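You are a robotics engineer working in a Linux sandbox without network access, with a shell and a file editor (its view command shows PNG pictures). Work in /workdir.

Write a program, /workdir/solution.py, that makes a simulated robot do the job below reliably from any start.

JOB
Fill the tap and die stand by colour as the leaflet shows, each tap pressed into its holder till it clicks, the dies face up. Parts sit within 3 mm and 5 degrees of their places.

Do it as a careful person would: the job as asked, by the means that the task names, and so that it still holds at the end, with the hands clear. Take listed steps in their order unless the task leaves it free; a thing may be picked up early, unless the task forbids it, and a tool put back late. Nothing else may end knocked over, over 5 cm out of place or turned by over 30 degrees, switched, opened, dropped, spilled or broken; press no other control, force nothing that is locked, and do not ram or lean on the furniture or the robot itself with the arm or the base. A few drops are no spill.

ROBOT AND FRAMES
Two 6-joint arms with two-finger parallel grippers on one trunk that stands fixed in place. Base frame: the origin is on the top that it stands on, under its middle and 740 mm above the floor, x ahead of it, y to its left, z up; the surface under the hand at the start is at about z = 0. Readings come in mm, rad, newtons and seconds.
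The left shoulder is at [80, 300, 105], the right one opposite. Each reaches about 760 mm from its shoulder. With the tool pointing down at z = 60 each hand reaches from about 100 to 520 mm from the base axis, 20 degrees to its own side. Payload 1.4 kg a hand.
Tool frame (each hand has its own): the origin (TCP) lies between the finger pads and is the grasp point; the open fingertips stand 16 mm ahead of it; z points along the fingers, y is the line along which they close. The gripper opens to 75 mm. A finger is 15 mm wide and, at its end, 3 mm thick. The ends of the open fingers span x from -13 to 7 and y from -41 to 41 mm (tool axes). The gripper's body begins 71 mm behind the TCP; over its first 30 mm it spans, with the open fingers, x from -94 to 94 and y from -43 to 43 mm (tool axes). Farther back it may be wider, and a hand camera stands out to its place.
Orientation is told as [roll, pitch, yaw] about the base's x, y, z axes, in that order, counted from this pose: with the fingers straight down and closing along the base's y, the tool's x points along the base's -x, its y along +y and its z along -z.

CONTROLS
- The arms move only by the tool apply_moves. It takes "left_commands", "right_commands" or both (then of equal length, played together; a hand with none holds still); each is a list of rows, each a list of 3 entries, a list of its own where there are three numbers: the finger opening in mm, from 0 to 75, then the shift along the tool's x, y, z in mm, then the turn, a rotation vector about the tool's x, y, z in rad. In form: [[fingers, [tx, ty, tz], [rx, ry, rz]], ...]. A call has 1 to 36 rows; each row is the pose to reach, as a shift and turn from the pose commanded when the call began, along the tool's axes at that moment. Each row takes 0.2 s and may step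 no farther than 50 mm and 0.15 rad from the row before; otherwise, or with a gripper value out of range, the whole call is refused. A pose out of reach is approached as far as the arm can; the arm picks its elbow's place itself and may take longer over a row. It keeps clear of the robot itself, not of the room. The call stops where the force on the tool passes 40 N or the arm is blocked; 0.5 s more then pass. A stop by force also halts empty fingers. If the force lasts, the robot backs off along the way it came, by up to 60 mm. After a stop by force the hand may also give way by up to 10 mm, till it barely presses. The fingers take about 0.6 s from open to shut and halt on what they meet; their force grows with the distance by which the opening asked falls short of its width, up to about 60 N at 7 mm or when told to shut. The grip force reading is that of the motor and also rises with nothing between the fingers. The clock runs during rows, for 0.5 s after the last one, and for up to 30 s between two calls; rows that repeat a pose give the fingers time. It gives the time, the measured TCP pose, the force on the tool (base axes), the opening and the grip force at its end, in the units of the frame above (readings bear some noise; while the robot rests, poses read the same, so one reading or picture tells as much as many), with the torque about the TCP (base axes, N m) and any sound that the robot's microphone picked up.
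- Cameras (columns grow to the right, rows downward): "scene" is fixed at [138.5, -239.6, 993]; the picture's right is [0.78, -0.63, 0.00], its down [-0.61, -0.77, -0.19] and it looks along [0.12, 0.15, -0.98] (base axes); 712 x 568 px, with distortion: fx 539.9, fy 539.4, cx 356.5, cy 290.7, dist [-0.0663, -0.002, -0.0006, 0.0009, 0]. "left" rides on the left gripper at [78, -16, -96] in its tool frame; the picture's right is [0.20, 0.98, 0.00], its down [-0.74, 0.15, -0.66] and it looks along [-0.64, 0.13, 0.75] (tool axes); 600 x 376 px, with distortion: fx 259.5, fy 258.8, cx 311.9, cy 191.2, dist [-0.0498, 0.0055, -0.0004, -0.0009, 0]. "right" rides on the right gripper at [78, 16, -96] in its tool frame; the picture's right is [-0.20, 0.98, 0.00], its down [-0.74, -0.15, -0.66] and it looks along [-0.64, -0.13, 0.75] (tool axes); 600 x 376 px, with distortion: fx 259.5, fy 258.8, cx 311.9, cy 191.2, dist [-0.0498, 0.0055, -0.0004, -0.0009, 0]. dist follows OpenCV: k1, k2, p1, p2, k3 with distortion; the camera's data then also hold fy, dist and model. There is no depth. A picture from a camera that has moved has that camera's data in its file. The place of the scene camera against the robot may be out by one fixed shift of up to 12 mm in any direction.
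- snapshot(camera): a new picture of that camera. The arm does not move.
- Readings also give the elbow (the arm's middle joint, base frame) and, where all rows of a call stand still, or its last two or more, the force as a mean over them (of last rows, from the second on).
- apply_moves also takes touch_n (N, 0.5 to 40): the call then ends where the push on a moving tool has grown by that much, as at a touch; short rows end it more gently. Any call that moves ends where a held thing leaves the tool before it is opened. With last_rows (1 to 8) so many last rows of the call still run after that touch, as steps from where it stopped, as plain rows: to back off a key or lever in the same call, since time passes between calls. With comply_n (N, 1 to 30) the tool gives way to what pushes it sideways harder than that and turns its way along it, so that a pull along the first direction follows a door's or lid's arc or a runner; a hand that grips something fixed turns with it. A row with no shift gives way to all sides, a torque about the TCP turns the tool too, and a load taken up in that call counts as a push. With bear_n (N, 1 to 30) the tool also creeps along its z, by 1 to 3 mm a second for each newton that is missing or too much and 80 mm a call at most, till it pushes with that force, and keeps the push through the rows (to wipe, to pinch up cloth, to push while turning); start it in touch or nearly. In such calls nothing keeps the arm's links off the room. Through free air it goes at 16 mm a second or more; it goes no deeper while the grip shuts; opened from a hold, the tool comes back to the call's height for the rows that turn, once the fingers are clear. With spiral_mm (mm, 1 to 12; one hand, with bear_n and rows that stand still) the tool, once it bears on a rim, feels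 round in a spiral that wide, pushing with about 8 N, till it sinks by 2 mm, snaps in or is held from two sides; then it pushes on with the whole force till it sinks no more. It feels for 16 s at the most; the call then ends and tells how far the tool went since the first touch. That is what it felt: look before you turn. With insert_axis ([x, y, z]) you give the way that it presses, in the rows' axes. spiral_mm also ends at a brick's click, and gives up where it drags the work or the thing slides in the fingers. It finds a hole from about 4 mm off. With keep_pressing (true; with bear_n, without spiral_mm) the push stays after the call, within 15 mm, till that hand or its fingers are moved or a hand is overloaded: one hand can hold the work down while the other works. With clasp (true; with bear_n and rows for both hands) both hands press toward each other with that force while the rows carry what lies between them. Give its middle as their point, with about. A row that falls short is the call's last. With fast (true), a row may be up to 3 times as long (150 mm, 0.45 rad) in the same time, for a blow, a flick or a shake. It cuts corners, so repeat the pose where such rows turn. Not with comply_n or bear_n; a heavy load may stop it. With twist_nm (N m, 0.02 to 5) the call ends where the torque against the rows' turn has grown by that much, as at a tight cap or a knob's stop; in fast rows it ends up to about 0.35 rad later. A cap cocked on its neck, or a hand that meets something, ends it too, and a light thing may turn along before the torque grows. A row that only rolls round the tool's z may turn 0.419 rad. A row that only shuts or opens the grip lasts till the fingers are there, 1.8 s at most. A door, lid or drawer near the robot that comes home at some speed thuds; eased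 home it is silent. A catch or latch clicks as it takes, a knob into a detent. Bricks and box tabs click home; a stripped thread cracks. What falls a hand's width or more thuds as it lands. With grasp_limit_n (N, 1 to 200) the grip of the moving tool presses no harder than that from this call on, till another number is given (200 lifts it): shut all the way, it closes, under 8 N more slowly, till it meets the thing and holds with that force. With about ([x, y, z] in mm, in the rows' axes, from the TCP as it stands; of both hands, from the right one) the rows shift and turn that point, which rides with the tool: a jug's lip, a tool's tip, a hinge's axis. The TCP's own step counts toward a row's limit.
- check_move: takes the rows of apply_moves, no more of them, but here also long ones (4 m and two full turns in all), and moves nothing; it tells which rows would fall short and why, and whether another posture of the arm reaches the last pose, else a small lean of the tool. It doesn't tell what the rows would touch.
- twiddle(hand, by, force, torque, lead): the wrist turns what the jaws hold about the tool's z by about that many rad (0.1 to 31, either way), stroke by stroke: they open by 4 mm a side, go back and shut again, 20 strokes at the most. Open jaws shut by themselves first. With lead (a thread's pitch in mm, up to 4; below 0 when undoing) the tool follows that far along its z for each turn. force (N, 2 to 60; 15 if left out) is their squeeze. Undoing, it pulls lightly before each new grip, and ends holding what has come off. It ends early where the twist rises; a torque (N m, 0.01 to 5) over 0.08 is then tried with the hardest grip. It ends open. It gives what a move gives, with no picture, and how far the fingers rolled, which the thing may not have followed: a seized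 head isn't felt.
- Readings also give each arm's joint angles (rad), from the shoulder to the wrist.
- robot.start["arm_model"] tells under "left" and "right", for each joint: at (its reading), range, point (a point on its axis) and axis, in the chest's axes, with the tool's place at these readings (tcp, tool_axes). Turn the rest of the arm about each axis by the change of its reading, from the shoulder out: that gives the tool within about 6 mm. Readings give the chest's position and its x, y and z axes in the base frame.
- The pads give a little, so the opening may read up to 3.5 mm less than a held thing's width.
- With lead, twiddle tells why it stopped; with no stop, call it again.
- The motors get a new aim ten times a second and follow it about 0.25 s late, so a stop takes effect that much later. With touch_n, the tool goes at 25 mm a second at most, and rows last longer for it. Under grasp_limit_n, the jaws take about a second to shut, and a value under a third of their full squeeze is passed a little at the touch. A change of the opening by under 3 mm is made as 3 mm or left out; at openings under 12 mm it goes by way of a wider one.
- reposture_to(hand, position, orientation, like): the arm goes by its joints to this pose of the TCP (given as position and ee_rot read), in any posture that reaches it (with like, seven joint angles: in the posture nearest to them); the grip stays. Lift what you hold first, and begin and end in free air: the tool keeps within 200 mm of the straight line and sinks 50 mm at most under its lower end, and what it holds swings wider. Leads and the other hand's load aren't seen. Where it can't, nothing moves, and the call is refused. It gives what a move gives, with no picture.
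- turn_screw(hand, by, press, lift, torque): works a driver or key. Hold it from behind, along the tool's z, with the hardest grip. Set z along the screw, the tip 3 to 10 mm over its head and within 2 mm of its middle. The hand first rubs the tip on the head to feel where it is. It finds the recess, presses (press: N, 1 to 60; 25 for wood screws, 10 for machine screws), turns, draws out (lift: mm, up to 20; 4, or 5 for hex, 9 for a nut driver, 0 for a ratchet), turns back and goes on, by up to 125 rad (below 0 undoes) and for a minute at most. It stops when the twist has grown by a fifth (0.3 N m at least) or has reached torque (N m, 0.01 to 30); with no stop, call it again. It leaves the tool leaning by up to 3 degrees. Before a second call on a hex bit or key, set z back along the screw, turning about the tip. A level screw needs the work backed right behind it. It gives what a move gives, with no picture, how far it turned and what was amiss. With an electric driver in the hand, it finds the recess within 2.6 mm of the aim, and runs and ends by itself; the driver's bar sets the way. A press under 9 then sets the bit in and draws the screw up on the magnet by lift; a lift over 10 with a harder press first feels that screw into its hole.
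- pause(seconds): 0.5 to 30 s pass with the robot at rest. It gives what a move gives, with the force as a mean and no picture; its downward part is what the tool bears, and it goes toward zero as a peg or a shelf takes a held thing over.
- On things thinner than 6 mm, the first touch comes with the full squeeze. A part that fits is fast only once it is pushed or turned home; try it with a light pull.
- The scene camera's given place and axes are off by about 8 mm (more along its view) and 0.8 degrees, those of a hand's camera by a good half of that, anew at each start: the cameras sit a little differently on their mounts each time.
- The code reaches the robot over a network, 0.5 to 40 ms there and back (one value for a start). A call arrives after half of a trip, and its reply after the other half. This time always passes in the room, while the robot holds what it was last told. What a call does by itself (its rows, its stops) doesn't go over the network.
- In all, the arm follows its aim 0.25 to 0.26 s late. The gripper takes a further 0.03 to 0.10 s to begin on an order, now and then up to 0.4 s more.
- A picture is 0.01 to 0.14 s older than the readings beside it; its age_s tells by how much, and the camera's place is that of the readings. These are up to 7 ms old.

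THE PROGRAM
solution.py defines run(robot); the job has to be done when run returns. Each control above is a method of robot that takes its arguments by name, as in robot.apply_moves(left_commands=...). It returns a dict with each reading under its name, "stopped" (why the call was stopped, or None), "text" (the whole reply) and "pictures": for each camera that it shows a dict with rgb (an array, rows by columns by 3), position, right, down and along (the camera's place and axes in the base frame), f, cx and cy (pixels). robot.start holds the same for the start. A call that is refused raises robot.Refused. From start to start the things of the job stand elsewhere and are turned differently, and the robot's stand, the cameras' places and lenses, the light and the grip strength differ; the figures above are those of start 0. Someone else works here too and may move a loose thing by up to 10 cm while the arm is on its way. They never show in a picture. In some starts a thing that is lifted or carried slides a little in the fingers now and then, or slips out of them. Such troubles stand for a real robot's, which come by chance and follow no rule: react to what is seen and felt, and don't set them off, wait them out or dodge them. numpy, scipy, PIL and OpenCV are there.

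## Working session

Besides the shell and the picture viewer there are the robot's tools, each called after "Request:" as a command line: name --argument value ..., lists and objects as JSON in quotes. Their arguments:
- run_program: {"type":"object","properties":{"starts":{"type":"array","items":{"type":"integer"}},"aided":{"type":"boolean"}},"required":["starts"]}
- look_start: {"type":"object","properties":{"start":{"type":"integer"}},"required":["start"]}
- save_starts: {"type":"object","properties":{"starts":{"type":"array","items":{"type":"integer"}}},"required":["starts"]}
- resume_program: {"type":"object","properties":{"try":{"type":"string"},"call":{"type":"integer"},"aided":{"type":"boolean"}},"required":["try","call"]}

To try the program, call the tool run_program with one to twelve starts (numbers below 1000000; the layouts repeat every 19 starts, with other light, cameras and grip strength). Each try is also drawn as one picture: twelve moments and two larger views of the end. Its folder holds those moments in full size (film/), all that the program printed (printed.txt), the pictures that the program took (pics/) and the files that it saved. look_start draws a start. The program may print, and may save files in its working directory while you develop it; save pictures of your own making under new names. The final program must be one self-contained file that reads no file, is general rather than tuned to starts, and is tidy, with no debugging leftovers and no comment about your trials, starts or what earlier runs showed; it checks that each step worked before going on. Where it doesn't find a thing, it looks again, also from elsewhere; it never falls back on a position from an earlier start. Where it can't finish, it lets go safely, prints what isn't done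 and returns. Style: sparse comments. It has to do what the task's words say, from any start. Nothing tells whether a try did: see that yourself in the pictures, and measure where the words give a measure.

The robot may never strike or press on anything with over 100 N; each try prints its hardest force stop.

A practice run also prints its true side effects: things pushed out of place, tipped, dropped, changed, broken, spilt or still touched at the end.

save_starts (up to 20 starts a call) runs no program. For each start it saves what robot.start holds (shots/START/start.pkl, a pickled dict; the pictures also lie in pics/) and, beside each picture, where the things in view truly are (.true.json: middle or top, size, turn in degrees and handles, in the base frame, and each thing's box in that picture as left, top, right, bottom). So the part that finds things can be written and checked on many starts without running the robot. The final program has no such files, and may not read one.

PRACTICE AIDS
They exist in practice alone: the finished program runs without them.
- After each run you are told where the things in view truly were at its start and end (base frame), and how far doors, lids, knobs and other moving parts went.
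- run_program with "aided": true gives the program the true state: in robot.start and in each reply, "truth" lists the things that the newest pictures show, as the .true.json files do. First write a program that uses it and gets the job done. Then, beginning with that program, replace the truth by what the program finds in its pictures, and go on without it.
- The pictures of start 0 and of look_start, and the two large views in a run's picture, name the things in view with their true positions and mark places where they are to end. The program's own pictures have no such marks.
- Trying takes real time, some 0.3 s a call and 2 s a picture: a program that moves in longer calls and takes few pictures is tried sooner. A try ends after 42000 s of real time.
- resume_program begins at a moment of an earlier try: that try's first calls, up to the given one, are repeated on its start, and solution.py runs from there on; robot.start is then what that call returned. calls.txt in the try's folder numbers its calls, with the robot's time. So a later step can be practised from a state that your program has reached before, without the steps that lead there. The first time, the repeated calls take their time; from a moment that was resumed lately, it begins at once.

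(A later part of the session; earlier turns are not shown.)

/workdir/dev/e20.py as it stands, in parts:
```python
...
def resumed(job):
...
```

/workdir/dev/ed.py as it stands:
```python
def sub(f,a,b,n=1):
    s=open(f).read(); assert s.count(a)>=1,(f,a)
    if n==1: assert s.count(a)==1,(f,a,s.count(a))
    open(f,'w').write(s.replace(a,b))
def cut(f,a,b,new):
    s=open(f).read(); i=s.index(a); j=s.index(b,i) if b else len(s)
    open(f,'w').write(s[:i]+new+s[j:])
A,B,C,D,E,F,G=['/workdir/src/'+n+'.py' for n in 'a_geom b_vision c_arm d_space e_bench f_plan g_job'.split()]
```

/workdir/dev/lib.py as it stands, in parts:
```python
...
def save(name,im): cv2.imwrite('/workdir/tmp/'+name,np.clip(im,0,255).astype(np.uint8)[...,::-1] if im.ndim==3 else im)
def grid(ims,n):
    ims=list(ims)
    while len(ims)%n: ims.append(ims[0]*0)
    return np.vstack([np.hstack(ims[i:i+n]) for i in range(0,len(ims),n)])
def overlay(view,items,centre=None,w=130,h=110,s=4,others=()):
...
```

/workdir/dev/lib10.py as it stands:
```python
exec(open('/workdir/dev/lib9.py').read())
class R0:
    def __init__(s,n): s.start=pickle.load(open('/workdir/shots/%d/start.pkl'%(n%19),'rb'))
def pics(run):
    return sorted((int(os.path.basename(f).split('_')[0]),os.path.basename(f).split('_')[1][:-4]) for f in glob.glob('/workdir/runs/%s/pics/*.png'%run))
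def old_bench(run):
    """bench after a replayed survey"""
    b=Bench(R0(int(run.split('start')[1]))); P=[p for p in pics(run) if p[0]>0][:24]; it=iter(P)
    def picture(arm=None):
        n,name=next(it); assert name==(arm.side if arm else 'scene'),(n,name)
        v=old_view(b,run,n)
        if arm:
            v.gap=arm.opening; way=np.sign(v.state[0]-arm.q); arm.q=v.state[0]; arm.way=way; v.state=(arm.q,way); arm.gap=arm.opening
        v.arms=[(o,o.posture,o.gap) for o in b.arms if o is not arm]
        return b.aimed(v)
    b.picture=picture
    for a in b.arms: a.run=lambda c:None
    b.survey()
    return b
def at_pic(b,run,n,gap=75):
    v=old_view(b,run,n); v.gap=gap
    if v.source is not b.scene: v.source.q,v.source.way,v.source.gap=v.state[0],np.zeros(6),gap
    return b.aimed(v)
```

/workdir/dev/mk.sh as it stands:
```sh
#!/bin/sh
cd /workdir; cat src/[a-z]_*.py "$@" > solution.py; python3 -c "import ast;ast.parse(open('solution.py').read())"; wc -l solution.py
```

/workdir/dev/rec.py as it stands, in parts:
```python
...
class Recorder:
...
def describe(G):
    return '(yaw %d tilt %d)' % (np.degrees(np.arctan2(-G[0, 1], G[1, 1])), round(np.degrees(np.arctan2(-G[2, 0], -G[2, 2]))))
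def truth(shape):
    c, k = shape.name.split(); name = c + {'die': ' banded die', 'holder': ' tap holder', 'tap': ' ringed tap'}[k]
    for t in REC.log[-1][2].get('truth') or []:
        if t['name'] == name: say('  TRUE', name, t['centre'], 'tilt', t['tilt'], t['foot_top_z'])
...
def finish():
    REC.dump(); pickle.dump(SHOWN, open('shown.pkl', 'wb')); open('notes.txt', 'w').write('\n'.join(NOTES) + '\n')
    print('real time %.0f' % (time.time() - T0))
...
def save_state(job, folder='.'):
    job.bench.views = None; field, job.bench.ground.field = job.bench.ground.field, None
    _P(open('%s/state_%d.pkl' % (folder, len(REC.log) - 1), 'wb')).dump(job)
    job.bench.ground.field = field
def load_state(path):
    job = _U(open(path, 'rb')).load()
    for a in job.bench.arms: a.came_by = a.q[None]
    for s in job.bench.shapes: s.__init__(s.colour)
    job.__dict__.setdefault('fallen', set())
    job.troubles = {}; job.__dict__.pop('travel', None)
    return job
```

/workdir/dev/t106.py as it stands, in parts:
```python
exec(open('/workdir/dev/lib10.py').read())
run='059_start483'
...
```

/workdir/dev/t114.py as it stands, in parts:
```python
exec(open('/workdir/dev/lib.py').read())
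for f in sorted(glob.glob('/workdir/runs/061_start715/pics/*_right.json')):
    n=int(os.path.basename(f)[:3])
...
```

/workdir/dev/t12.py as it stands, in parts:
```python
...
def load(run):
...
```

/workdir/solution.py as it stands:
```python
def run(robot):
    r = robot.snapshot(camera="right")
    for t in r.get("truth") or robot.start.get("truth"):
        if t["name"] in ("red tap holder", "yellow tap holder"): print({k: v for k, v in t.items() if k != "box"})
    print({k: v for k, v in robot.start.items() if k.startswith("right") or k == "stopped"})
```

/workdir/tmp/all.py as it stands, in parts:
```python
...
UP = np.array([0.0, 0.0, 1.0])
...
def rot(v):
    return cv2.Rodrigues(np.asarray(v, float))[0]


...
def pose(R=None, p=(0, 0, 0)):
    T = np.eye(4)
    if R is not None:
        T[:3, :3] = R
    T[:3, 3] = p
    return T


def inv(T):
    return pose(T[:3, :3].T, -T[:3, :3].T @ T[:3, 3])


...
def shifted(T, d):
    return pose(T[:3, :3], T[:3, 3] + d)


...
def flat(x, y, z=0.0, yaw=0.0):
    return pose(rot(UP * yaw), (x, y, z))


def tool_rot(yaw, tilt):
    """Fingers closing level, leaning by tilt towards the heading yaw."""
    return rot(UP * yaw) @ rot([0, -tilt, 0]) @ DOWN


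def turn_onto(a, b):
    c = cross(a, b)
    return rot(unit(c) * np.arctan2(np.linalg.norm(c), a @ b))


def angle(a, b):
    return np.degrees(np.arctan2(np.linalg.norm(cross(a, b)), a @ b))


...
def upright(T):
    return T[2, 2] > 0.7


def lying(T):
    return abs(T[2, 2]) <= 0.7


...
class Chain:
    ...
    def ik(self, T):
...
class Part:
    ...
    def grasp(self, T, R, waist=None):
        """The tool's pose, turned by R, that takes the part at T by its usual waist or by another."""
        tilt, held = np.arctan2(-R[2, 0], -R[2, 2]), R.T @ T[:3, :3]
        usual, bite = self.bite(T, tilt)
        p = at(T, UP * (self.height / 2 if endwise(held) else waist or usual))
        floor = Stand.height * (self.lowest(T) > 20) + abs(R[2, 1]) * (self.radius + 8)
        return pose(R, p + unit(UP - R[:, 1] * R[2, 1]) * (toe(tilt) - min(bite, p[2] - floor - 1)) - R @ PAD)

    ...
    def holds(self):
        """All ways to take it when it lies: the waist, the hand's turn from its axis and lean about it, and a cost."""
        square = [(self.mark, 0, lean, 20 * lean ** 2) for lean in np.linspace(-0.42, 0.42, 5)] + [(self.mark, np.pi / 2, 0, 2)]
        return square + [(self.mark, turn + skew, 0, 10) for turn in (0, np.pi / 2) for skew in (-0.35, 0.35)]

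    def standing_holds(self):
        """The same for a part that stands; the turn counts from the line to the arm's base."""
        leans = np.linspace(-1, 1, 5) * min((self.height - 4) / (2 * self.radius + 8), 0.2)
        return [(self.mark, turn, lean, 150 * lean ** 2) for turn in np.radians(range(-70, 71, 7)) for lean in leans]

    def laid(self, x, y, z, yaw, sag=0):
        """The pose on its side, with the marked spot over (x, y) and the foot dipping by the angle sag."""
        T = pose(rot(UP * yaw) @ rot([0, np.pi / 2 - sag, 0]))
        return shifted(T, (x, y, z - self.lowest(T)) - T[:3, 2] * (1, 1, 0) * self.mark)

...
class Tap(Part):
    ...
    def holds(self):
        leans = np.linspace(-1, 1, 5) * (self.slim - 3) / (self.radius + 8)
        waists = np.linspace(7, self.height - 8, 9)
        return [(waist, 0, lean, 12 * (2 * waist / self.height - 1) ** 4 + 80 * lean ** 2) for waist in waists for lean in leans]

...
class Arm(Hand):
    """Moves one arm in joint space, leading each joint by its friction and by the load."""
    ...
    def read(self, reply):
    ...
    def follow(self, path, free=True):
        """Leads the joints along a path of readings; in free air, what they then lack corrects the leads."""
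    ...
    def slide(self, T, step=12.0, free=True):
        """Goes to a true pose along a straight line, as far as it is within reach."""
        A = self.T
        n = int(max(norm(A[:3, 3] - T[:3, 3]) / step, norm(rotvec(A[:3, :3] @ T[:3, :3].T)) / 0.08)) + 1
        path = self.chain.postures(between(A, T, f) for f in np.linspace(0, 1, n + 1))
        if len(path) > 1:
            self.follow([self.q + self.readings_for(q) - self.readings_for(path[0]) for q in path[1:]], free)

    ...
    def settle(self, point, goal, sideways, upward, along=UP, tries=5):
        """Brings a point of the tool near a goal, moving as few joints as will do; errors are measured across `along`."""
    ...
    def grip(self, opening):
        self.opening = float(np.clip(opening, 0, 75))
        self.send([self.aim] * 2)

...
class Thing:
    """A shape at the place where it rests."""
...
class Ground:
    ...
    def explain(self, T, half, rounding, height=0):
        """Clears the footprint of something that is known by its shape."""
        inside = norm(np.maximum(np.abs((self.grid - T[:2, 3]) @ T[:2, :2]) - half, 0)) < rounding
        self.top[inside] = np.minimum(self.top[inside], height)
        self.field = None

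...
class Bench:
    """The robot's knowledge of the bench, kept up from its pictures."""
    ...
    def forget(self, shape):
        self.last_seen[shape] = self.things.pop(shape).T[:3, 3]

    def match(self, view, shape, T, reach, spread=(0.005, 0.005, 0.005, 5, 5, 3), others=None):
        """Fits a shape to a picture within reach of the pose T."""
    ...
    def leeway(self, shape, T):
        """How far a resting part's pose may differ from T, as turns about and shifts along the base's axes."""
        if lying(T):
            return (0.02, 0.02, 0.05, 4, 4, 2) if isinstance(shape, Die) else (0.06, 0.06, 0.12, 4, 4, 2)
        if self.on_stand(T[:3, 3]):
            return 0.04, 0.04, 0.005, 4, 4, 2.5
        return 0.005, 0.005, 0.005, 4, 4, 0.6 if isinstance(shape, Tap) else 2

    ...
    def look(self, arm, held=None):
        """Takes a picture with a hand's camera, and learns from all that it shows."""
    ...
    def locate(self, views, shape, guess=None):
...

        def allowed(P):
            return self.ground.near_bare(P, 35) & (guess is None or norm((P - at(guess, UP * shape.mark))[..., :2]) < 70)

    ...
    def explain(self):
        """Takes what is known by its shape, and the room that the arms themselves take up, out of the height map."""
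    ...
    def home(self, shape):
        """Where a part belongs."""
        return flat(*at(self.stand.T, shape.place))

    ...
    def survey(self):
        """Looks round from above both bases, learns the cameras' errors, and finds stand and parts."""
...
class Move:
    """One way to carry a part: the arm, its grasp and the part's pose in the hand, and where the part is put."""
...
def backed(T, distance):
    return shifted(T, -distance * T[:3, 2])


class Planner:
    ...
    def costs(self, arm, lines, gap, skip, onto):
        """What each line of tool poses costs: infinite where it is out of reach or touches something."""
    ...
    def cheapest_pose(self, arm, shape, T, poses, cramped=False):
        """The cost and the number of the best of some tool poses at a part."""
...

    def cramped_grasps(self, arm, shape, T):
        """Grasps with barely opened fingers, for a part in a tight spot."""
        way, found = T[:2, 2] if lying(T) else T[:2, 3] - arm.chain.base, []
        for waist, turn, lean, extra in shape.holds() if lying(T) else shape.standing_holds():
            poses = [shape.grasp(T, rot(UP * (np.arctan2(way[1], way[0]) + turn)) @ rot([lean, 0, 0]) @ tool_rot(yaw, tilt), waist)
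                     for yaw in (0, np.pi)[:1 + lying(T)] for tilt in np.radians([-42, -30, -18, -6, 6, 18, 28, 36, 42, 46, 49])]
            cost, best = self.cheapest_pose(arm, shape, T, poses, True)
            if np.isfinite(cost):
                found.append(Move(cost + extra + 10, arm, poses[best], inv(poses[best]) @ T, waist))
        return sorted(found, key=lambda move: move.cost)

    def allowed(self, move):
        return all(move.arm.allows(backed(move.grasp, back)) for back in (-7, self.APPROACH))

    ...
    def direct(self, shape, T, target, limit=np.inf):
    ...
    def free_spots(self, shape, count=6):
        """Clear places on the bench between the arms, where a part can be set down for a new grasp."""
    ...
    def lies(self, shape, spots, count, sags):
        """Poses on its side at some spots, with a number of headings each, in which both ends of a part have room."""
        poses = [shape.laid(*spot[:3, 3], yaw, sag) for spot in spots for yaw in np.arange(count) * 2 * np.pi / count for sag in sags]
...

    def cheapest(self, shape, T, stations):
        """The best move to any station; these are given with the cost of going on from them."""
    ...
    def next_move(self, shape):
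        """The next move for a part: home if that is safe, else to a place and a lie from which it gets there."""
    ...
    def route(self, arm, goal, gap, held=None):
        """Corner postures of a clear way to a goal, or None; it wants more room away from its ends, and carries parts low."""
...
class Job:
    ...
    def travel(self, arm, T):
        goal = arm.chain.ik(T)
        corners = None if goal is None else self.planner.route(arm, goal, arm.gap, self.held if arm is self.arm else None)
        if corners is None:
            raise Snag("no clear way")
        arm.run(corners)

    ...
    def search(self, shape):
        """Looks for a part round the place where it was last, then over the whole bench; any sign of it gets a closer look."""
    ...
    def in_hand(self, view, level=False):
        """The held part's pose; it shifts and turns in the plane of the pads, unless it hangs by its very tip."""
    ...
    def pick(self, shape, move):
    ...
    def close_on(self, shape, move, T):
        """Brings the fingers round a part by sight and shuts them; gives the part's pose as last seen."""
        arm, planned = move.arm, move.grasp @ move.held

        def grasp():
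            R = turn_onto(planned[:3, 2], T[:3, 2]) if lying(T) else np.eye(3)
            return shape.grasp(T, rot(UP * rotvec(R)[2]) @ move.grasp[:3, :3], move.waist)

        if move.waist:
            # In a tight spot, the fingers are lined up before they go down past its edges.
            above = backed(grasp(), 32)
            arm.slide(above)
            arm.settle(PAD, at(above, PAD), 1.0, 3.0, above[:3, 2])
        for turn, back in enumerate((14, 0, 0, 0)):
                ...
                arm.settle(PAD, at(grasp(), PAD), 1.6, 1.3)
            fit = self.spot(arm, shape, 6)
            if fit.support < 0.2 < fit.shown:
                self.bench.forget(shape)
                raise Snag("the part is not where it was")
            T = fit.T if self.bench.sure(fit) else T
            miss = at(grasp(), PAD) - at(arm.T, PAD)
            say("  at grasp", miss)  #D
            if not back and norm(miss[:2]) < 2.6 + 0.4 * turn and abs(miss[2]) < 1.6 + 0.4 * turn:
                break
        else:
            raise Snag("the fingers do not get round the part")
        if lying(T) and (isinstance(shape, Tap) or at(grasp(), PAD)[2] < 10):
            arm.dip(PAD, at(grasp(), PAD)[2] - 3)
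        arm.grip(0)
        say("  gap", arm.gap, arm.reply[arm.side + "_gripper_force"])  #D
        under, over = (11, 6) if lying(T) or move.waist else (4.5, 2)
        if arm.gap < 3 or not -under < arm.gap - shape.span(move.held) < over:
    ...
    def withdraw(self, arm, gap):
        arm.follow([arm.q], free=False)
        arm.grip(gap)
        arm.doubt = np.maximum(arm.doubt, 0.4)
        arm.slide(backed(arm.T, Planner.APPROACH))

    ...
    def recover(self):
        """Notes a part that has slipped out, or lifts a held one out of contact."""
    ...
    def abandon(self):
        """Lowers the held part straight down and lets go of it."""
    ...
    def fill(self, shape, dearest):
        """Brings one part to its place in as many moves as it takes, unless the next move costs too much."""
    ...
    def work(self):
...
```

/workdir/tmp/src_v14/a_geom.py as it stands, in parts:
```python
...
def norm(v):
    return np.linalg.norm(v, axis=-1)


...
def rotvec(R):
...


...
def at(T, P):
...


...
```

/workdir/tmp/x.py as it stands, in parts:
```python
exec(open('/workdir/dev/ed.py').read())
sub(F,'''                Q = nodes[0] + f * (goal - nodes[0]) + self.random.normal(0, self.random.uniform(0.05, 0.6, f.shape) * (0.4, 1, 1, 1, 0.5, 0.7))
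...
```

```bash
cd /workdir; export OMP_NUM_THREADS=1 OPENBLAS_NUM_THREADS=1; cat dev/lib9.py | head -30; cat > dev/t115.py <<'E'
exec(open('/workdir/dev/lib10.py').read())
run='061_start715'
f=sorted(glob.glob('/workdir/runs/062_start715/state_*.pkl'),key=lambda f:abs(int(f.split('_')[-1][:-4])-262))[0]
job=load_state(f); b=job.bench; arm=b.arms[0]; s=b.shapes[5]
say=lambda *a: print(*a)
v=at_pic(b,run,258,56); T=b.things[s].T; fit=b.match(v,s,T,12,b.leeway(s,T)); T=fit.T; print(fit.support,fit.count)
held=inv(arm.T)@T
point,free=(at(inv(held), PAD) * UP, (1, 0, 1))
R=turn_onto(held[:3, 2], held[:3, 2] * free) @ held[:3, :3]
job.arm,job.held=arm,(s,pose(R, at(held, point) * (1, 0, 1) - R @ point)); b.forget(s); h0=job.held[1]
ims=[]
for n in (260,264,268,275,282,297):
    v=at_pic(b,run,n,37); h=job.in_hand(v,n==260)
    if n==260: job.held=s,h; h0=h
    print(n,h[:3,3],round(angle((arm.T@h)[:3,2],UP),1))
    if n in (260,264,297):
        c=at(arm.T@h,UP*25)
        ims+=[overlay(v,[(s,arm.T@h0)],c,120,130,3),overlay(v,[(s,arm.T@h)],c,120,130,3)]
        w=copy.copy(v); w.rgb=np.repeat(v.maps[RED][...,None],3,2)*255.; ims.append(overlay(w,[],c,120,130,3))
save('a.png',grid(ims,3))
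E
python3 dev/t115.py
```

```text
exec(open('/workdir/dev/lib.py').read())
def old_view(b,run,n):
    f=glob.glob('/workdir/runs/%s/pics/%03d_*.png'%(run,n))[0]; p=json.load(open(f[:-4]+'.json')); p['rgb']=cv2.imread(f)[...,::-1]
    v=View(p); v.arms=[]; name=f.split('_')[-1][:-4]
    if name=='scene': v.source,v.state,v.gap=b.scene,v.T,None
    else:
        arm=[a for a in b.arms if a.side==name][0]; q=arm.motors.ik(v.T@inv(arm.seat)); v.source,v.state,v.gap=arm,(q,np.zeros(6)),75
    return b.aimed(v)
0.9736842105263158 74.0
  in hand 0.97 36 [-0.02  0.22 -0.18] [-6.51 -7.15  2.39]
260 [11.34  0.22 39.43] 0.6
  in hand 0.68 25 [-0.29  0.12  0.27] [-5.31 -2.83  1.88]
264 [11.34  0.22 39.43] 1.3
  in hand 0.72 27 [-0.52  0.17  0.5 ] [-4.97 -2.49  1.81]
268 [10.83  0.39 39.93] 4.0
  in hand 0.68 25 [-0.3   0.11  0.28] [-5.87 -1.53  2.07]
275 [11.34  0.22 39.43] 5.6
  in hand 0.61 23 [-0.38  0.12  0.28] [-5.41 -4.37  1.94]
282 [11.34  0.22 39.43] 5.4
  in hand 0.73 27 [-0.75  0.14  0.37] [-4.93 -6.64  1.81]
297 [10.59  0.36 39.8 ] 6.9
```

View /workdir/tmp/a.png

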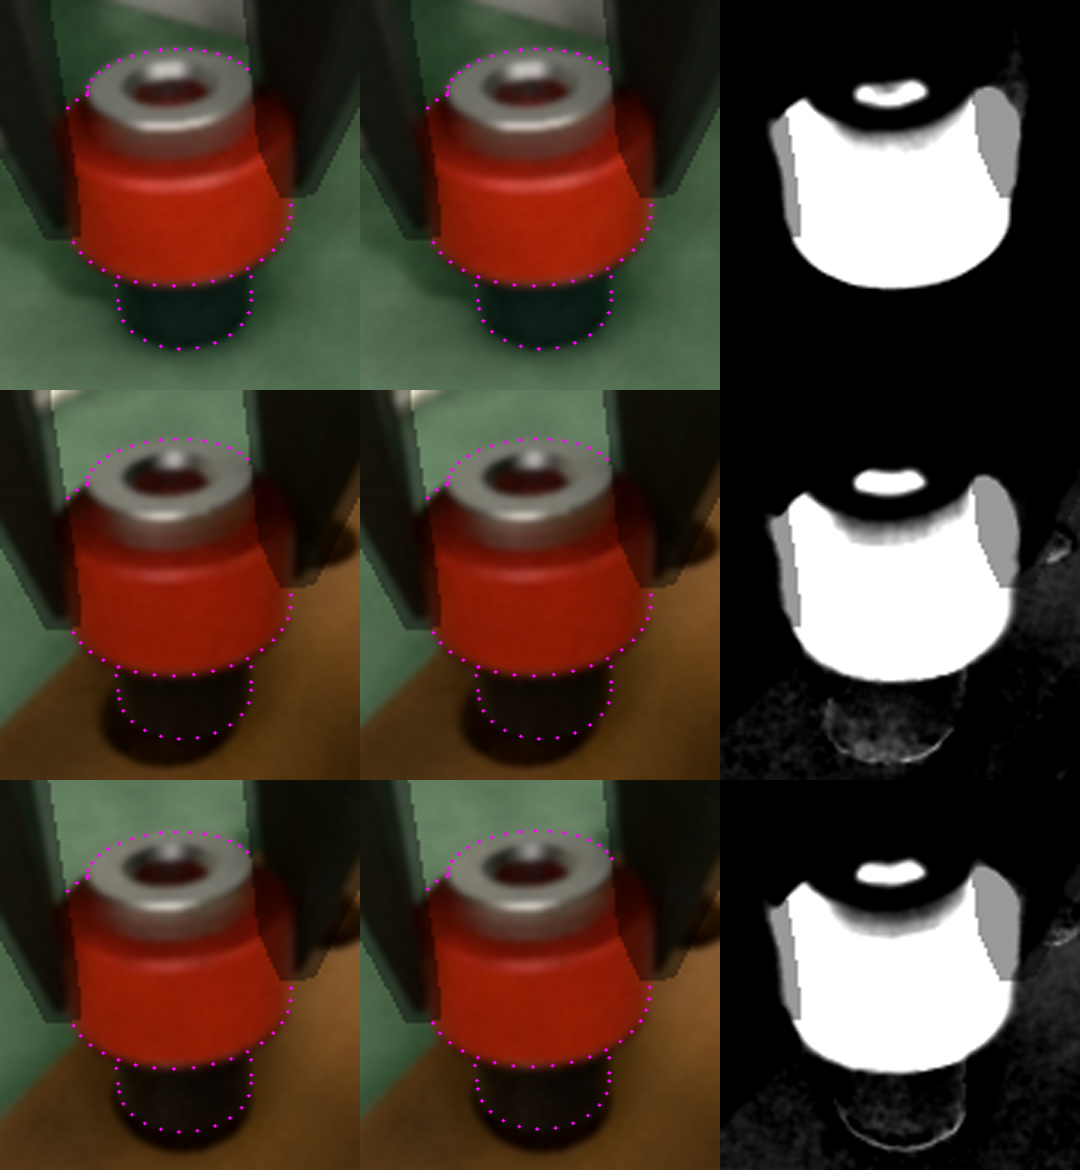

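```bash
cd /workdir; cat dev/e20.py; sed -n '/^class Stand/,/def label/p' src/b_vision.py
```

```text
def true_now(shape):
    c, k = shape.name.split(); name = c + {'die': ' banded die', 'holder': ' tap holder', 'tap': ' ringed tap'}[k]
    for _, _, r in REC.log[::-1]:
        for t in r.get('truth') or []:
            if t['name'] == name: return np.array(t['centre'], float)


def resumed(job):
    b = job.bench; survey = b.survey
    def again():
        del b.survey
        survey()
        for s in b.shapes:
            c = true_now(s)
            if c is not None and norm(c - at(b.home(s), UP * s.height / 2)) < 12:
                b.things[s] = Thing(s, b.home(s)); job.done.add(s)
            elif c is not None and c[2] < s.height / 2 - 2:
                b.things.pop(s, None); b.last_seen[s] = c + 30; job.fallen.add(s)
        if b.rack is None or not any(s in b.things and s not in job.done for s in b.shapes[8:]): b.rack = flat(370, 7)
        b.explain()
        return True
    b.survey = again
    job.work()


def tight_lie(job, s, rng):
    b, pl = job.bench, job.planner; balls = np.array(cover(s))
    for _ in range(4000):
        p = at(b.stand.T, (rng.uniform(-130, 130), rng.uniform(-220, 290), 0))
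        T = s.laid(p[0], p[1], 0, rng.uniform(0, 2 * np.pi), s.sags[0]); P = at(T, balls[:, :3])
        if 1 < (b.room(P, s) - balls[:, 3]).min() < 5 and (b.ground.distance(P) - balls[:, 3]).min() > 5:
            pl.known = {}
            if all(m.cost > 45 for a in b.arms for m in pl.grasps(a, s, T)): yield T


def release_in_tight_spot(job, s, rng):
    b, pl = job.bench, job.planner
    for lie in itertools.islice(tight_lie(job, s, rng), 40):
        target = shifted(lie, UP * (24 if isinstance(s, Tap) else 18))
        move = pl.direct(s, b.things[s].T, target, 50)
        if move.arm: break
    else: return say('TEST no tight lie')
    say('TEST release', s.name, at(lie, UP * s.height / 2), round(np.degrees(np.arctan2(lie[1, 2], lie[0, 2]))))
    job.pick(s, move); arm = job.arm; G = pl.placing(arm, *job.held, target)[1]
    job.travel(arm, shifted(G, UP * 14)); arm.slide(G); held = job.held[1]
    job.lose(); job.withdraw(arm, opening(s, held) - 4)
    return True


def rescue(job, s):
    b = job.bench
    for attempt in range(6):
        try:
            if s not in b.things and not job.search(s): return say('TEST not found')
            b.explain(); save_state(job); move = job.planner.choose(s)
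            if not move.arm: return say('TEST no grasp')
            if not move.waist:
                say('TEST free again'); truth(s); return True
            say('TEST', s.name, move.arm.side, describe(move.grasp), round(move.cost, 1), move.target[:3, 3], 'CRAMPED %d lean %d skew %d' % (move.waist, np.degrees(np.arcsin(move.grasp[2, 1])), np.degrees(np.arcsin(np.clip(move.held[1, 2], -1, 1)))))
            job.pick(s, move); job.put(move.target); say('TEST laid', at(b.things[s].T, UP * s.height / 2)); b.look(job.arm); truth(s)
            if job.planner.choose(s).arm and norm((true_now(s) - at(b.things[s].T, UP * s.height / 2))[:2]) > 8: b.forget(s)
        except Snag as snag:
            say('SNAG', snag); truth(s); job.recover()
            if job.held: job.abandon()


def trials(job):
    b = job.bench; b.survey(); rng = np.random.default_rng(int(abs(REC.start['left_position'][0]) * 1000) + SEED)
    for s in b.shapes[:4]: job.fill(s, 40)
    for group, n in ((b.shapes[4:8], NH), (b.shapes[8:], NT)):
        chosen = rng.choice(4, n, replace=False)
        for s in group:
            if s.colour in chosen and s in b.things:
                for k in range(REPEAT):
                    try:
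                        if not release_in_tight_spot(job, s, rng) or not rescue(job, s): break
                    except Snag as snag:
                        say('SNAG', snag); job.recover()
                        if job.held: job.abandon()
                        break
            if not isinstance(s, Tap) or b.shapes[4 + s.colour] in job.done and s.colour <= max(chosen, default=-1): job.fill(s, np.inf)


SEED, NH, NT, REPEAT = 0, 1, 2, 2
def run(robot):
    global REC
    REC = Recorder(robot)
    try:
        if robot.start['clock'] > 1:
            REC.start = dict(robot.start, pictures={c: REC.snapshot(camera=c)['pictures'][c] for c in ('left', 'right')})
            REC.start.setdefault('arm_model', pickle.load(open('/workdir/shots/0/start.pkl', 'rb'))['arm_model'])
            Bench.LOOKOUTS = tuple((a, r, z + 30 * (r > 200), *rest) for a, r, z, *rest in Bench.LOOKOUTS)
        job = Job(REC)
        with contextlib.suppress(Snag): (resumed if robot.start['clock'] > 1 else trials)(job)
        job.finish()
    except Exception: say(traceback.format_exc()); print(traceback.format_exc()[-400:])
    finish()
class Stand:
    COLUMNS = (102.0, 37.0, -30.0, -102.0)
    name, solids, height, half = "stand", (), 26.0, np.array([69.2, 140.1])

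    def label(self, colour):
```

```bash
cd /workdir && export OMP_NUM_THREADS=1 OPENBLAS_NUM_THREADS=1 && cat > /tmp/e2.py <<'E'
exec(open('/workdir/dev/ed.py').read())
cut(F,'''    def cramped_grasps(''','''    def allowed(''','''    def cramped_grasps(self, arm, shape, T, asides=(0,)):
        """Grasps with barely opened fingers, for a part in a tight spot; off its middle, one wedges it away from a wall."""
        way, found = T[:2, 2] if lying(T) else T[:2, 3] - arm.chain.base, []
        for (waist, turn, lean, extra), aside in itertools.product(shape.holds() if lying(T) else shape.standing_holds(), asides):
            R = rot(UP * (np.arctan2(way[1], way[0]) + turn)) @ rot([lean, 0, 0])
            poses = [shifted(shape.grasp(T, R @ tool_rot(yaw, tilt), waist), aside * R[:, 1])
                     for yaw in (0, np.pi)[:1 + lying(T)] for tilt in np.radians([-42, -30, -18, -6, 6, 18, 28, 36, 42, 46, 49])]
            cost, best = self.cheapest_pose(arm, shape, T, poses, True)
            if np.isfinite(cost):
                found.append(Move(cost + extra + 10 + 0.4 * aside ** 2, arm, poses[best], inv(poses[best]) @ T, waist))
        if isinstance(shape, Tap) and not any(asides) and all(move.cost > 35 for move in found):
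            found += self.cramped_grasps(arm, shape, T, (-9, -6.5, -4, 4, 6.5, 9))
        return sorted(found, key=lambda move: move.cost)

''')
E
python3 /tmp/e2.py; ls runs/062_start498 runs/062_start715 | tr '\n' ' '; cat > dev/t116.py <<'E'
exec(open('/workdir/dev/lib.py').read())
def allows(self,T):
    q=self.chain.ik(T); return q is not None and q[2]<2.45
Arm.allows=allows
rng=np.random.default_rng(int(sys.argv[1]))
files=[f for f in sorted(glob.glob('/workdir/runs/06[02]_start*/state_*.pkl'))]
n=0
for f in rng.permutation(files*3):
    job=load_state(f); b=job.bench; pl=job.planner; pl.failed=[]
    todo=[s for s in b.shapes if s not in job.done]
    if not todo or not isinstance(todo[0],Tap) or any(s not in b.things or lying(b.things[s].T) for s in todo): continue
    s=todo[0]; gap=rng.choice([0,0,3,6]); which=rng.choice(['rack+','rack-','near','far'])
    if which[0]=='r':
        W=b.rack if b.rack[0,0]>0 else b.rack@flat(0,0,0,np.pi)
        P=W@flat(rng.uniform(-100,100),(1 if which=='rack+' else -1)*(24+s.radius+gap))
    else: P=b.stand.T@flat((-1 if which=='near' else 1)*(69.2+s.radius+gap),rng.uniform(-110,110),0,np.pi/2)
    T=s.laid(*P[:3,3],np.arctan2(P[1,0],P[0,0])+np.pi*rng.integers(2),0.02)
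    b.things[s]=Thing(s,T); b.explain(); t=time.time(); m=pl.next_move(s)
    print(f[18:-4],s.name,which,gap,P[:2,3].round(),'%.0fs %.0f'%(time.time()-t,m.cost),m.arm and (m.arm.side,describe(m.grasp),m.waist and round(m.waist),'aside %.1f lean %d'%(m.held[1,3],np.degrees(np.arcsin(m.grasp[2,1])))),flush=True)
    n+=1
    if n>=int(sys.argv[2]): break
E
(timeout 550 python3 dev/t116.py 0 14 > tmp/o1.txt & timeout 550 python3 dev/t116.py 1 14 > tmp/o2.txt; wait); cat tmp/o1.txt tmp/o2.txt | sort -k4,4
```

```text
runs/062_start498: calls.txt film film.png log.pkl notes.txt pics printed.txt shown.pkl solution.py state_125.pkl state_133.pkl state_180.pkl state_248.pkl state_293.pkl state_361.pkl state_403.pkl state_42.pkl state_544.pkl state_632.pkl state_683.pkl state_722.pkl state_75.pkl  runs/062_start715: calls.txt film film.png log.pkl notes.txt pics printed.txt shown.pkl solution.py state_106.pkl state_133.pkl state_181.pkl state_265.pkl state_295.pkl state_349.pkl state_392.pkl state_42.pkl state_439.pkl state_505.pkl state_534.pkl state_65.pkl start498/state_544 yellow tap far 6 [ 432. -110.] 22s 115 ('right', '(yaw 89 tilt 18)', 53, 'aside 6.3 lean 8')
start498/state_722 green tap far 0 [429. -90.] 20s 141 ('right', '(yaw -90 tilt -18)', 43, 'aside -8.8 lean -13')
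start700/state_457 yellow tap far 6 [ 428. -289.] 18s 120 ('right', '(yaw -90 tilt 6)', 34, 'aside -6.4 lean -8')
start700/state_541 green tap far 6 [ 433. -182.] 18s 110 ('right', '(yaw 89 tilt 18)', 43, 'aside 6.4 lean 6')
start700/state_584 blue tap far 6 [ 434. -245.] 14s 106 ('right', '(yaw 89 tilt 6)', 58, 'aside 3.8 lean 7')
start701/state_490 green tap far 3 [ 438. -228.] 17s 127 ('right', '(yaw 90 tilt 6)', 56, 'aside 6.4 lean 6')
start703/state_546 green tap far 6 [ 444. -235.] 20s 121 ('right', '(yaw 89 tilt 6)', 43, 'aside 6.4 lean 6')
start704/state_541 yellow tap far 3 [ 394. -226.] 20s 161 ('right', '(yaw 89 tilt 6)', 34, 'aside 8.9 lean 8')
start498/state_544 yellow tap near 0 [ 277. -251.] 12s inf None
start702/state_624 yellow tap near 0 [ 281. -267.] 12s inf None
start703/state_433 yellow tap near 3 [ 284. -130.] 19s 131 ('left', '(yaw -90 tilt 18)', 53, 'aside 8.8 lean 8')
start704/state_585 red tap near 0 [ 242. -156.] 21s 143 ('right', '(yaw 89 tilt 6)', 38, 'aside -8.9 lean -9')
start704/state_585 red tap near 3 [ 239. -174.] 23s 142 ('left', '(yaw -90 tilt 18)', 80, 'aside 8.7 lean 9')
start715/state_534 blue tap near 0 [ 273. -340.] 14s 135 ('right', '(yaw -89 tilt -18)', 58, 'aside 6.2 lean 15')
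start700/state_457 yellow tap rack+ 0 [374.  20.] 9s inf None
start700/state_500 red tap rack+ 0 [242.  31.] 23s 142 ('left', '(yaw -4 tilt 6)', 38, 'aside -8.9 lean -9')
start700/state_541 green tap rack+ 0 [418.  20.] 20s 118 ('right', '(yaw -4 tilt 6)', 7, 'aside -0.0 lean 13')
start701/state_419 yellow tap rack+ 3 [254.  27.] 20s 145 ('left', '(yaw 6 tilt -6)', 44, 'aside -8.9 lean -8')
start702/state_624 yellow tap rack+ 0 [307.  31.] 10s inf None
start715/state_392 yellow tap rack+ 6 [ 351. -161.] 16s 117 ('right', '(yaw 0 tilt 6)', 34, 'aside -6.4 lean -8')
start715/state_505 green tap rack+ 3 [ 308. -161.] 15s 122 ('left', '(yaw 0 tilt 6)', 31, 'aside -6.3 lean -13')
start498/state_683 green tap rack- 0 [383.  34.] 21s 142 ('left', '(yaw -4 tilt 18)', 31, 'aside 8.8 lean 13')
start700/state_500 red tap rack- 0 [305. -35.] 23s 212 ('left', '(yaw -4 tilt 28)', 7, 'aside 9.0 lean 9')
start701/state_419 yellow tap rack- 0 [251. -35.] 13s inf None
start703/state_512 red tap rack- 3 [276.   6.] 19s 125 ('left', '(yaw -174 tilt -6)', 48, 'aside -6.3 lean -9')
start704/state_541 yellow tap rack- 3 [201.  40.] 22s 139 ('right', '(yaw 173 tilt -6)', 80, 'aside -8.8 lean -8')
start715/state_439 red tap rack- 0 [ 348. -227.] 14s 166 ('right', '(yaw 0 tilt 18)', 28, 'aside 8.9 lean 9')
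start715/state_534 blue tap rack- 6 [ 274. -237.] 13s 105 ('right', '(yaw 0 tilt 6)', 71, 'aside 3.6 lean 15')
```

```bash
cd /workdir && export OMP_NUM_THREADS=1 OPENBLAS_NUM_THREADS=1 && cat > /tmp/e3.py <<'E'
exec(open('/workdir/dev/ed.py').read())
sub(F,'''                found.append(Move(cost + extra + 10 + 0.4 * aside ** 2, arm, poses[best], inv(poses[best]) @ T, waist))
''','''                # A wedging finger may brush the wall.
                G = shifted(poses[best], -0.2 * aside * R[:, 1])
                found.append(Move(cost + extra + 10 + 0.3 * aside ** 2, arm, G, inv(G) @ T, waist))
''')
sub(F,'(-9, -6.5, -4, 4, 6.5, 9)','(-11, -8, -5, 5, 8, 11)')
sub(F,'off its middle, one wedges it away from a wall.','set aside, they wedge a tap off a wall.')
sub(G,'''        arm, planned = move.arm, move.grasp @ move.held

        def grasp():''','''        arm, planned = move.arm, move.grasp @ move.held
        aside = (move.grasp - shape.grasp(planned, move.grasp[:3, :3], move.waist))[:3, 3]

        def grasp():''')
sub(G,'''            return shape.grasp(T, rot(UP * rotvec(R)[2]) @ move.grasp[:3, :3], move.waist)
''','''            return shifted(shape.grasp(T, rot(UP * rotvec(R)[2]) @ move.grasp[:3, :3], move.waist), aside)
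''')
sub(G,'''            if not back and norm(miss[:2]) < 2.6 + 0.4 * turn and abs(miss[2]) < 1.6 + 0.4 * turn:
''','''            if not back and (norm(aside) > 1 or norm(miss[:2]) < 2.6 + 0.4 * turn and abs(miss[2]) < 1.6 + 0.4 * turn):
''')
sub(G,'''        arm.grip(gap)
        arm.doubt''','''        if arm.gap >= 3:
            arm.grip(gap)
        arm.doubt''')
sub(G,'''        goal = arm.chain.ik(T)
        corners = None if goal is None else self.planner.route(arm, goal, arm.gap, self.held''','''        goal, gap = arm.chain.ik(T), max(arm.gap, arm.opening)
        corners = None if goal is None else self.planner.route(arm, goal, gap, self.held''')
E
python3 /tmp/e3.py; sed -n '/^def tool_rot/,/^def frame/p' src/a_geom.py; cat > dev/e22.py <<'E'


def true_now(shape):
    c, k = shape.name.split(); name = c + {'die': ' banded die', 'holder': ' tap holder', 'tap': ' ringed tap'}[k]
    for _, _, r in REC.log[::-1]:
        for t in r.get('truth') or []:
            if t['name'] == name: return np.array(t['centre'], float)


def lay_flush(job, s, rng):
    """Practice only: lays a tap beside a wall and pushes it against it."""
    b, pl = job.bench, job.planner
    for _ in range(80):
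        which = rng.choice(['rack+', 'rack+', 'near', 'far']); d = s.radius + 22
        if which[0] == 'r':
            W = b.rack if b.rack[0, 0] > 0 else b.rack @ flat(0, 0, 0, np.pi)
            P = W @ flat(rng.uniform(-70, 70), 24 + d); out = P[:3, 1]
        else:
            sign = -1 if which == 'near' else 1
            P = b.stand.T @ flat(sign * (69.2 + d), rng.uniform(-80, 80), 0, np.pi / 2); out = sign * b.stand.T[:3, 0]
        yaw = np.arctan2(P[1, 0], P[0, 0])
        T = s.laid(*P[:3, 3], yaw + np.pi * rng.integers(2), 0.02); pl.known = {}
        move = pl.direct(s, b.things[s].T, T, 60)
        if not move.arm: continue
        arm = move.arm; mid = at(T, UP * s.height / 2) * (1, 1, 0)
        poses = [pose(tool_rot(y, t), mid + out * 22 + UP * (toe(t) + 2) - tool_rot(y, t) @ PAD) for y in (yaw, yaw + np.pi) for t in (-0.3, 0, 0.3, 0.5)]
        c = pl.costs(arm, [[G, backed(G, 45), shifted(G, -out * 25)] for G in poses], 0, [s], 'table')
        if c.min() < 30: break
    else: return say('TEST no lie')
    say('TEST lay', s.name, which, mid, round(move.cost))
    job.pick(s, move); job.put(T); G = poses[c.argmin()]
    arm.opening = 0; job.travel(arm, backed(G, 45)); b.look(arm); arm.slide(G); arm.settle(PAD, at(G, PAD), 1.5, 1.0); b.look(arm)
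    arm.dip(PAD, at(G, PAD)[2] - 1)
    arm.slide(shifted(G, -out * (44 - s.slim - 3 + rng.choice(PUSH))), 1.5, free=False)
    arm.follow([arm.q], free=False); arm.slide(shifted(arm.T, out * 6)); arm.slide(backed(arm.T, 50)); b.look(arm); truth(s)
    say('TEST others', [(t['name'], t['centre'], t['yaw']) for t in REC.log[-1][2].get('truth') or [] if 'block' in t['name'] or 'stand' in t['name']])
    b.forget(s)
    return True


def rescue(job, s):
    b = job.bench
    for attempt in range(6):
        try:
            if s not in b.things and not job.search(s): return say('TEST not found')
            b.explain(); save_state(job); move = job.planner.next_move(s)
            if not move.arm: return say('TEST no grasp')
            if not move.waist:
                say('TEST free again'); truth(s); return True
            say('TEST', s.name, move.arm.side, describe(move.grasp), round(move.cost, 1), move.target[:3, 3], 'CRAMPED %d lean %d aside %.1f' % (move.waist, np.degrees(np.arcsin(move.grasp[2, 1])), move.held[1, 3]))
            job.pick(s, move); job.put(move.target); say('TEST laid', at(b.things[s].T, UP * s.height / 2)); b.look(job.arm); truth(s)
            if norm((true_now(s) - at(b.things[s].T, UP * s.height / 2))[:2]) > 20: b.forget(s)
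        except Snag as snag:
            say('SNAG', snag); b.look(move.arm); truth(s); job.recover()
            if job.held: job.abandon()


def trials(job):
    b = job.bench; b.survey(); rng = np.random.default_rng(int(abs(REC.start['left_position'][0]) * 1000) + SEED)
    for s in b.shapes[:4]: job.fill(s, 20)
    for i in rng.permutation(4)[:NT]:
        s = b.shapes[8 + i]
        for k in range(REPEAT):
            try:
                if s not in b.things or not lay_flush(job, s, rng) or not rescue(job, s): break
            except Snag as snag:
                say('SNAG', snag); job.recover()
                if job.held: job.abandon()
                break


SEED, NT, REPEAT, PUSH = 0, 3, 2, (0, 4, 7)
def run(robot):
    global REC
    REC = Recorder(robot)
    try:
        job = Job(REC)
        with contextlib.suppress(Snag): trials(job)
        job.finish()
    except Exception: say(traceback.format_exc()); print(traceback.format_exc()[-400:])
    finish()
E
sh dev/mk.sh dev/rec.py dev/e22.py
```

```text
def tool_rot(yaw, tilt):
    """Fingers closing level, leaning by tilt towards the heading yaw."""
    return rot(UP * yaw) @ rot([0, -tilt, 0]) @ DOWN


def turn_onto(a, b):
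    c = cross(a, b)
    return rot(unit(c) * np.arctan2(np.linalg.norm(c), a @ b))


def angle(a, b):
    return np.degrees(np.arctan2(np.linalg.norm(cross(a, b)), a @ b))


def between(A, B, f):
    return pose(rot(rotvec(B[:3, :3] @ A[:3, :3].T) * f) @ A[:3, :3], A[:3, 3] * (1 - f) + B[:3, 3] * f)


def frame(y, z):
2538 solution.py
```

Request:
run_program --starts '[497,499]' --aided true

```text
start 497: the program ran to its end; ended at 380 s after 322 calls; force stops 0; side effects: none; picture: runs/064_start497/film.png
truly, at the start (base frame, mm): yellow tap holder middle [211.0, -413.0, 23.0], turned -51.0 degrees; yellow banded die middle [512.0, 96.0, 6.0], turned -19.0 degrees; red tap holder middle [483.0, -348.0, 23.0], turned 45.0 degrees; red banded die middle [242.0, 71.0, 7.0], turned 180.0 degrees; green tap holder middle [202.0, -289.0, 23.0], turned 158.0 degrees; green banded die middle [366.0, 77.0, 9.0], turned 39.0 degrees; blue tap holder middle [349.0, -415.0, 23.0], turned -140.0 degrees; blue banded die middle [212.0, 182.0, 11.0], turned -172.0 degrees; yellow ringed tap middle [402.0, 6.0, 49.0], turned -90.0 degrees; red ringed tap middle [272.0, 6.0, 54.0], turned -90.0 degrees; green ringed tap middle [467.0, 6.0, 61.0], turned -90.0 degrees; blue ringed tap middle [337.0, 6.0, 64.0], turned -90.0 degrees; knurled nut middle [357.0, 338.0, 86.0], turned -90.0 degrees; chaser middle [381.0, 359.0, 45.0], turned -45.0 degrees; pipe guide middle [357.0, 383.0, 77.0], turned -90.0 degrees; die head cover middle [357.0, 383.0, 71.0], turned -90.0 degrees
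truly, at the end (base frame, mm): yellow tap holder middle [211.0, -413.0, 23.0], turned -51.0 degrees; yellow banded die middle [347.0, -100.0, 27.0], turned -68.0 degrees; red tap holder middle [483.0, -348.0, 23.0], turned 45.0 degrees; red banded die middle [347.0, -165.0, 29.0], turned 129.0 degrees; green tap holder middle [202.0, -289.0, 23.0], turned 158.0 degrees; green banded die middle [347.0, -232.0, 31.0], turned -19.0 degrees; blue tap holder middle [349.0, -415.0, 23.0], turned -140.0 degrees; blue banded die middle [347.0, -304.0, 33.0], turned 86.0 degrees; yellow ringed tap middle [402.0, 6.0, 49.0], turned -90.0 degrees; red ringed tap middle [272.0, 6.0, 54.0], turned -90.0 degrees; green ringed tap middle [467.0, 6.0, 61.0], turned -90.0 degrees; blue ringed tap middle [337.0, 6.0, 64.0], turned -90.0 degrees; pipe guide middle [357.0, 383.0, 77.0], turned -90.0 degrees; die head cover middle [357.0, 383.0, 71.0], turned -90.0 degrees; knurled nut middle [357.0, 428.0, 86.0], turned -90.0 degrees; chaser middle [381.0, 407.0, 45.0], turned 45.0 degrees
Not done: yellow holder, red holder, green holder, blue holder, yellow tap, red tap, green tap, blue tap
real time 477

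start 499: the program ran to its end; ended at 670 s after 464 calls; force stops 0; side effects: none; picture: runs/064_start499/film.png
truly, at the start (base frame, mm): yellow tap holder middle [261.0, -342.0, 23.0], turned -32.0 degrees; yellow banded die middle [344.0, 129.0, 6.0], turned 179.0 degrees; red tap holder middle [534.0, -350.0, 23.0], turned -96.0 degrees; red banded die middle [242.0, 164.0, 7.0], turned -47.0 degrees; green tap holder middle [204.0, -206.0, 23.0], turned -134.0 degrees; green banded die middle [443.0, 147.0, 9.0], turned -93.0 degrees; blue tap holder middle [449.0, -358.0, 23.0], turned 75.0 degrees; blue banded die middle [126.0, 177.0, 11.0], turned -51.0 degrees; yellow ringed tap middle [400.0, 66.0, 49.0], turned -91.0 degrees; red ringed tap middle [270.0, 68.0, 54.0], turned -91.0 degrees; green ringed tap middle [465.0, 65.0, 61.0], turned -91.0 degrees; blue ringed tap middle [335.0, 67.0, 64.0], turned -91.0 degrees; knurled nut middle [357.0, 388.0, 86.0], turned -90.0 degrees; scrap tray middle [357.0, 261.0, 15.0], turned -90.0 degrees; chaser middle [333.0, 409.0, 45.0], turned -135.0 degrees; pipe guide middle [357.0, 433.0, 77.0], turned -90.0 degrees
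truly, at the end (base frame, mm): yellow tap holder middle [261.0, -342.0, 23.0], turned -32.0 degrees; yellow banded die middle [348.0, -50.0, 27.0], turned 0.0 degrees; red tap holder middle [534.0, -350.0, 23.0], turned -96.0 degrees; red banded die middle [347.0, -115.0, 29.0], turned -42.0 degrees; green tap holder middle [204.0, -206.0, 23.0], turned -134.0 degrees; green banded die middle [347.0, -182.0, 31.0], turned 178.0 degrees; blue tap holder middle [449.0, -358.0, 23.0], turned 75.0 degrees; blue banded die middle [347.0, -254.0, 33.0], turned 144.0 degrees; yellow ringed tap middle [400.0, 63.0, 49.0], turned -89.0 degrees; red ringed tap middle [270.0, 61.0, 54.0], turned -89.0 degrees; green ringed tap middle [465.0, 65.0, 61.0], turned -89.0 degrees; blue ringed tap middle [159.0, 31.0, 10.0], turned -147.0 degrees; die head cover middle [357.0, 433.0, 71.0], turned -90.0 degrees; knurled nut middle [357.0, 478.0, 86.0], turned -90.0 degrees; scrap tray middle [357.0, 261.0, 15.0], turned -90.0 degrees; draining block middle [367.0, 63.0, 14.0], turned -89.0 degrees
Not done: yellow holder, red holder, green holder, blue holder, yellow tap, red tap, green tap, blue tap
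real time 705
```

```bash
cd /workdir; grep TEST runs/064_start497/notes.txt; awk '/TEST/{f=1} f' runs/064_start499/notes.txt | grep -v "pulse\|locate" | sed 's/  */ /g' | cut -c1-150
```

```text
 321 TEST no lie
 321 TEST no lie
 321 TEST no lie
 307 TEST no lie
 307 TEST lay blue tap rack+ [299.3 116.7 0. ] 26
 310 spot 0.96 38 [-1.1 -0.5 0.1]
 312 spot 0.96 38 [-0.5 0.4 0.3]
 312 at grasp [ 7.3 -6.9 -7.4]
 314 spot 0.93 35 [-0.5 1. 0.3]
 314 at grasp [0.6 0.9 0.8]
 315 gap 21.0 60.1
 316 in hand 0.93 38 [ 0.1 1.1 -0.5] [-4.5 2.6 5.1]
 320 in hand 0.93 38 [ 0.4 -0.2 -1. ] [-0.5 7.4 0.4]
 338 TRUE blue ringed tap [299.0, 99.0, 10.0] tilt 88 [-7.0, 27.0]
 338 TEST others [('draining block', [367.0, 65.0, 14.0], -90.0)]
 347 found [296.4 92.4 10. ] 89
 347 TRUE blue ringed tap [299.0, 99.0, 10.0] tilt 88 [-7.0, 27.0]
 349 TEST blue tap left (yaw -3 tilt 18) 145.6 [ 69.5 -75. 8.8] CRAMPED 45 lean -15 aside -8.6
 351 spot 0.87 34 [-0. 0.2 0.6]
 354 spot 0.69 18 [-3. -0.9 1.2]
 354 at grasp [ 1.6 -5.5 -13.2]
 361 spot 0.92 23 [0.5 1. 0.6]
 361 at grasp [ 2.5 3.7 -2.3]
 363 gap 14.6 59.8
 364 in hand 1.0 12 [-1.2 -0.8 -0.5] [ 3.9 6.3 12.3]
 368 in hand 0.67 8 [ 0. -0. -0.] [ 0.1 -0.5 0.2]
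 374 TEST laid [128.7 -74.2 10. ]
 375 TRUE blue ringed tap [136.0, -76.0, 10.0] tilt 88 [-7.0, 28.0]
 378 TEST free again
 378 TRUE blue ringed tap [136.0, -76.0, 10.0] tilt 88 [-7.0, 28.0]
 378 TEST lay blue tap far [ 457.8 -123.2 0. ] 18
 383 spot 0.8 32 [ 0.5 -5.4 -0.9]
 385 spot 0.75 29 [ 0.5 -0.8 -1.2]
 385 at grasp [ -2.1 2.6 -12. ]
 387 spot 0.74 28 [ 0.1 -1.5 -1.2]
 387 at grasp [-0.7 1. -0.4]
 389 gap 14.8 59.6
 390 in hand 0.91 14 [0. 0.1 0.1] [-0.1 1.2 -1. ]
 393 in hand 0.83 12 [ 0. -0.2 -0.1] [ 0.3 -1.3 2. ]
 410 TRUE blue ringed tap [451.0, -113.0, 10.0] tilt 88 [-5.0, 26.0]
 410 TEST others []
 419 found [ 441.6 -125.1 10. ] 89
 419 TRUE blue ringed tap [451.0, -113.0, 10.0] tilt 88 [-5.0, 26.0]
 419 TEST blue tap right (yaw 86 tilt 18) 105.6 [124.8 73.7 8.8] CRAMPED 32 lean 7 aside 3.9
 421 spot 0.68 27 [ 2. -0.9 0.5]
 424 spot 0.83 26 [1.3 1.6 0.1]
 424 at grasp [ -1.2 6.6 -14.6]
 426 spot 0.83 23 [ 0.2 -0.2 0.8]
 426 at grasp [-0.9 -0.9 -0.5]
 428 gap 14.6 59.9
 429 in hand 0.71 10 [-0.5 0.2 -0.6] [-0.4 -1.8 -1.2]
 432 in hand 0.83 12 [-0.5 0.3 -0.6] [-0.2 -0.4 -1. ]
 438 TEST laid [157. 21.7 10. ]
 439 TRUE blue ringed tap [159.0, 31.0, 10.0] tilt 88 [-7.0, 27.0]
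 463 TEST free again
 463 TRUE blue ringed tap [159.0, 31.0, 10.0] tilt 88 [-7.0, 27.0]
 463 TEST no lie
```

```bash
cd /workdir && cat > /tmp/e4.py <<'E'
exec(open('/workdir/dev/ed.py').read())
H='/workdir/dev/e22.py'
sub(H,'''    for _ in range(80):
''','''    if upright(b.things[s].T):
        pl.known = {}
        move = pl.cheapest(s, b.things[s].T, [(0, lie) for lie in pl.lies(s, pl.free_spots(s), 12, s.sags)])
        if not move.arm: move = pl.cheapest(s, b.things[s].T, [(0, shifted(spot, UP * 8) @ pose(rot([0, 0.3, 0]))) for spot in pl.free_spots(s)])
        if not move.arm: return say('TEST cannot lay')
        job.pick(s, move); job.put(move.target); b.forget(s)
        if not job.search(s): return
        b.explain()
    for _ in range(80):
''')
sub(H,'''    for s in b.shapes[:4]: job.fill(s, 20)
    for i in rng.permutation(4)[:NT]:''','''    for i in range(NT):''')
sub(H,'''SEED, NT, REPEAT, PUSH = 0, 3, 2, (0, 4, 7)''','''def resumed(job):
    b = job.bench; survey = b.survey
    def again():
        del b.survey
        survey()
        for s in b.shapes:
            c = true_now(s)
            if c is not None and norm(c - at(b.home(s), UP * s.height / 2)) < 22:
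                b.things[s] = Thing(s, b.home(s)); job.done.add(s)
            elif c is not None and c[2] < s.height / 2 - 2:
                b.things.pop(s, None); b.last_seen[s] = c + 30; job.fallen.add(s)
        b.explain()
        return True
    b.survey = again
    job.work()


SEED, NT, REPEAT, PUSH = 0, 3, 3, (0, 4, 7)''')
sub(H,'''        job = Job(REC)
        with contextlib.suppress(Snag): trials(job)
''','''        if robot.start['clock'] > 1:
            REC.start = dict(robot.start, pictures={c: REC.snapshot(camera=c)['pictures'][c] for c in ('left', 'right')})
            REC.start.setdefault('arm_model', pickle.load(open('/workdir/shots/0/start.pkl', 'rb'))['arm_model'])
            Bench.LOOKOUTS = tuple((a, r, z + 30 * (r > 200), *rest) for a, r, z, *rest in Bench.LOOKOUTS)
        job = Job(REC)
        with contextlib.suppress(Snag): (resumed if robot.start['clock'] > 1 else trials)(job)
''')
E
python3 /tmp/e4.py; sh dev/mk.sh dev/rec.py dev/e22.py
```

```text
2566 solution.py
```

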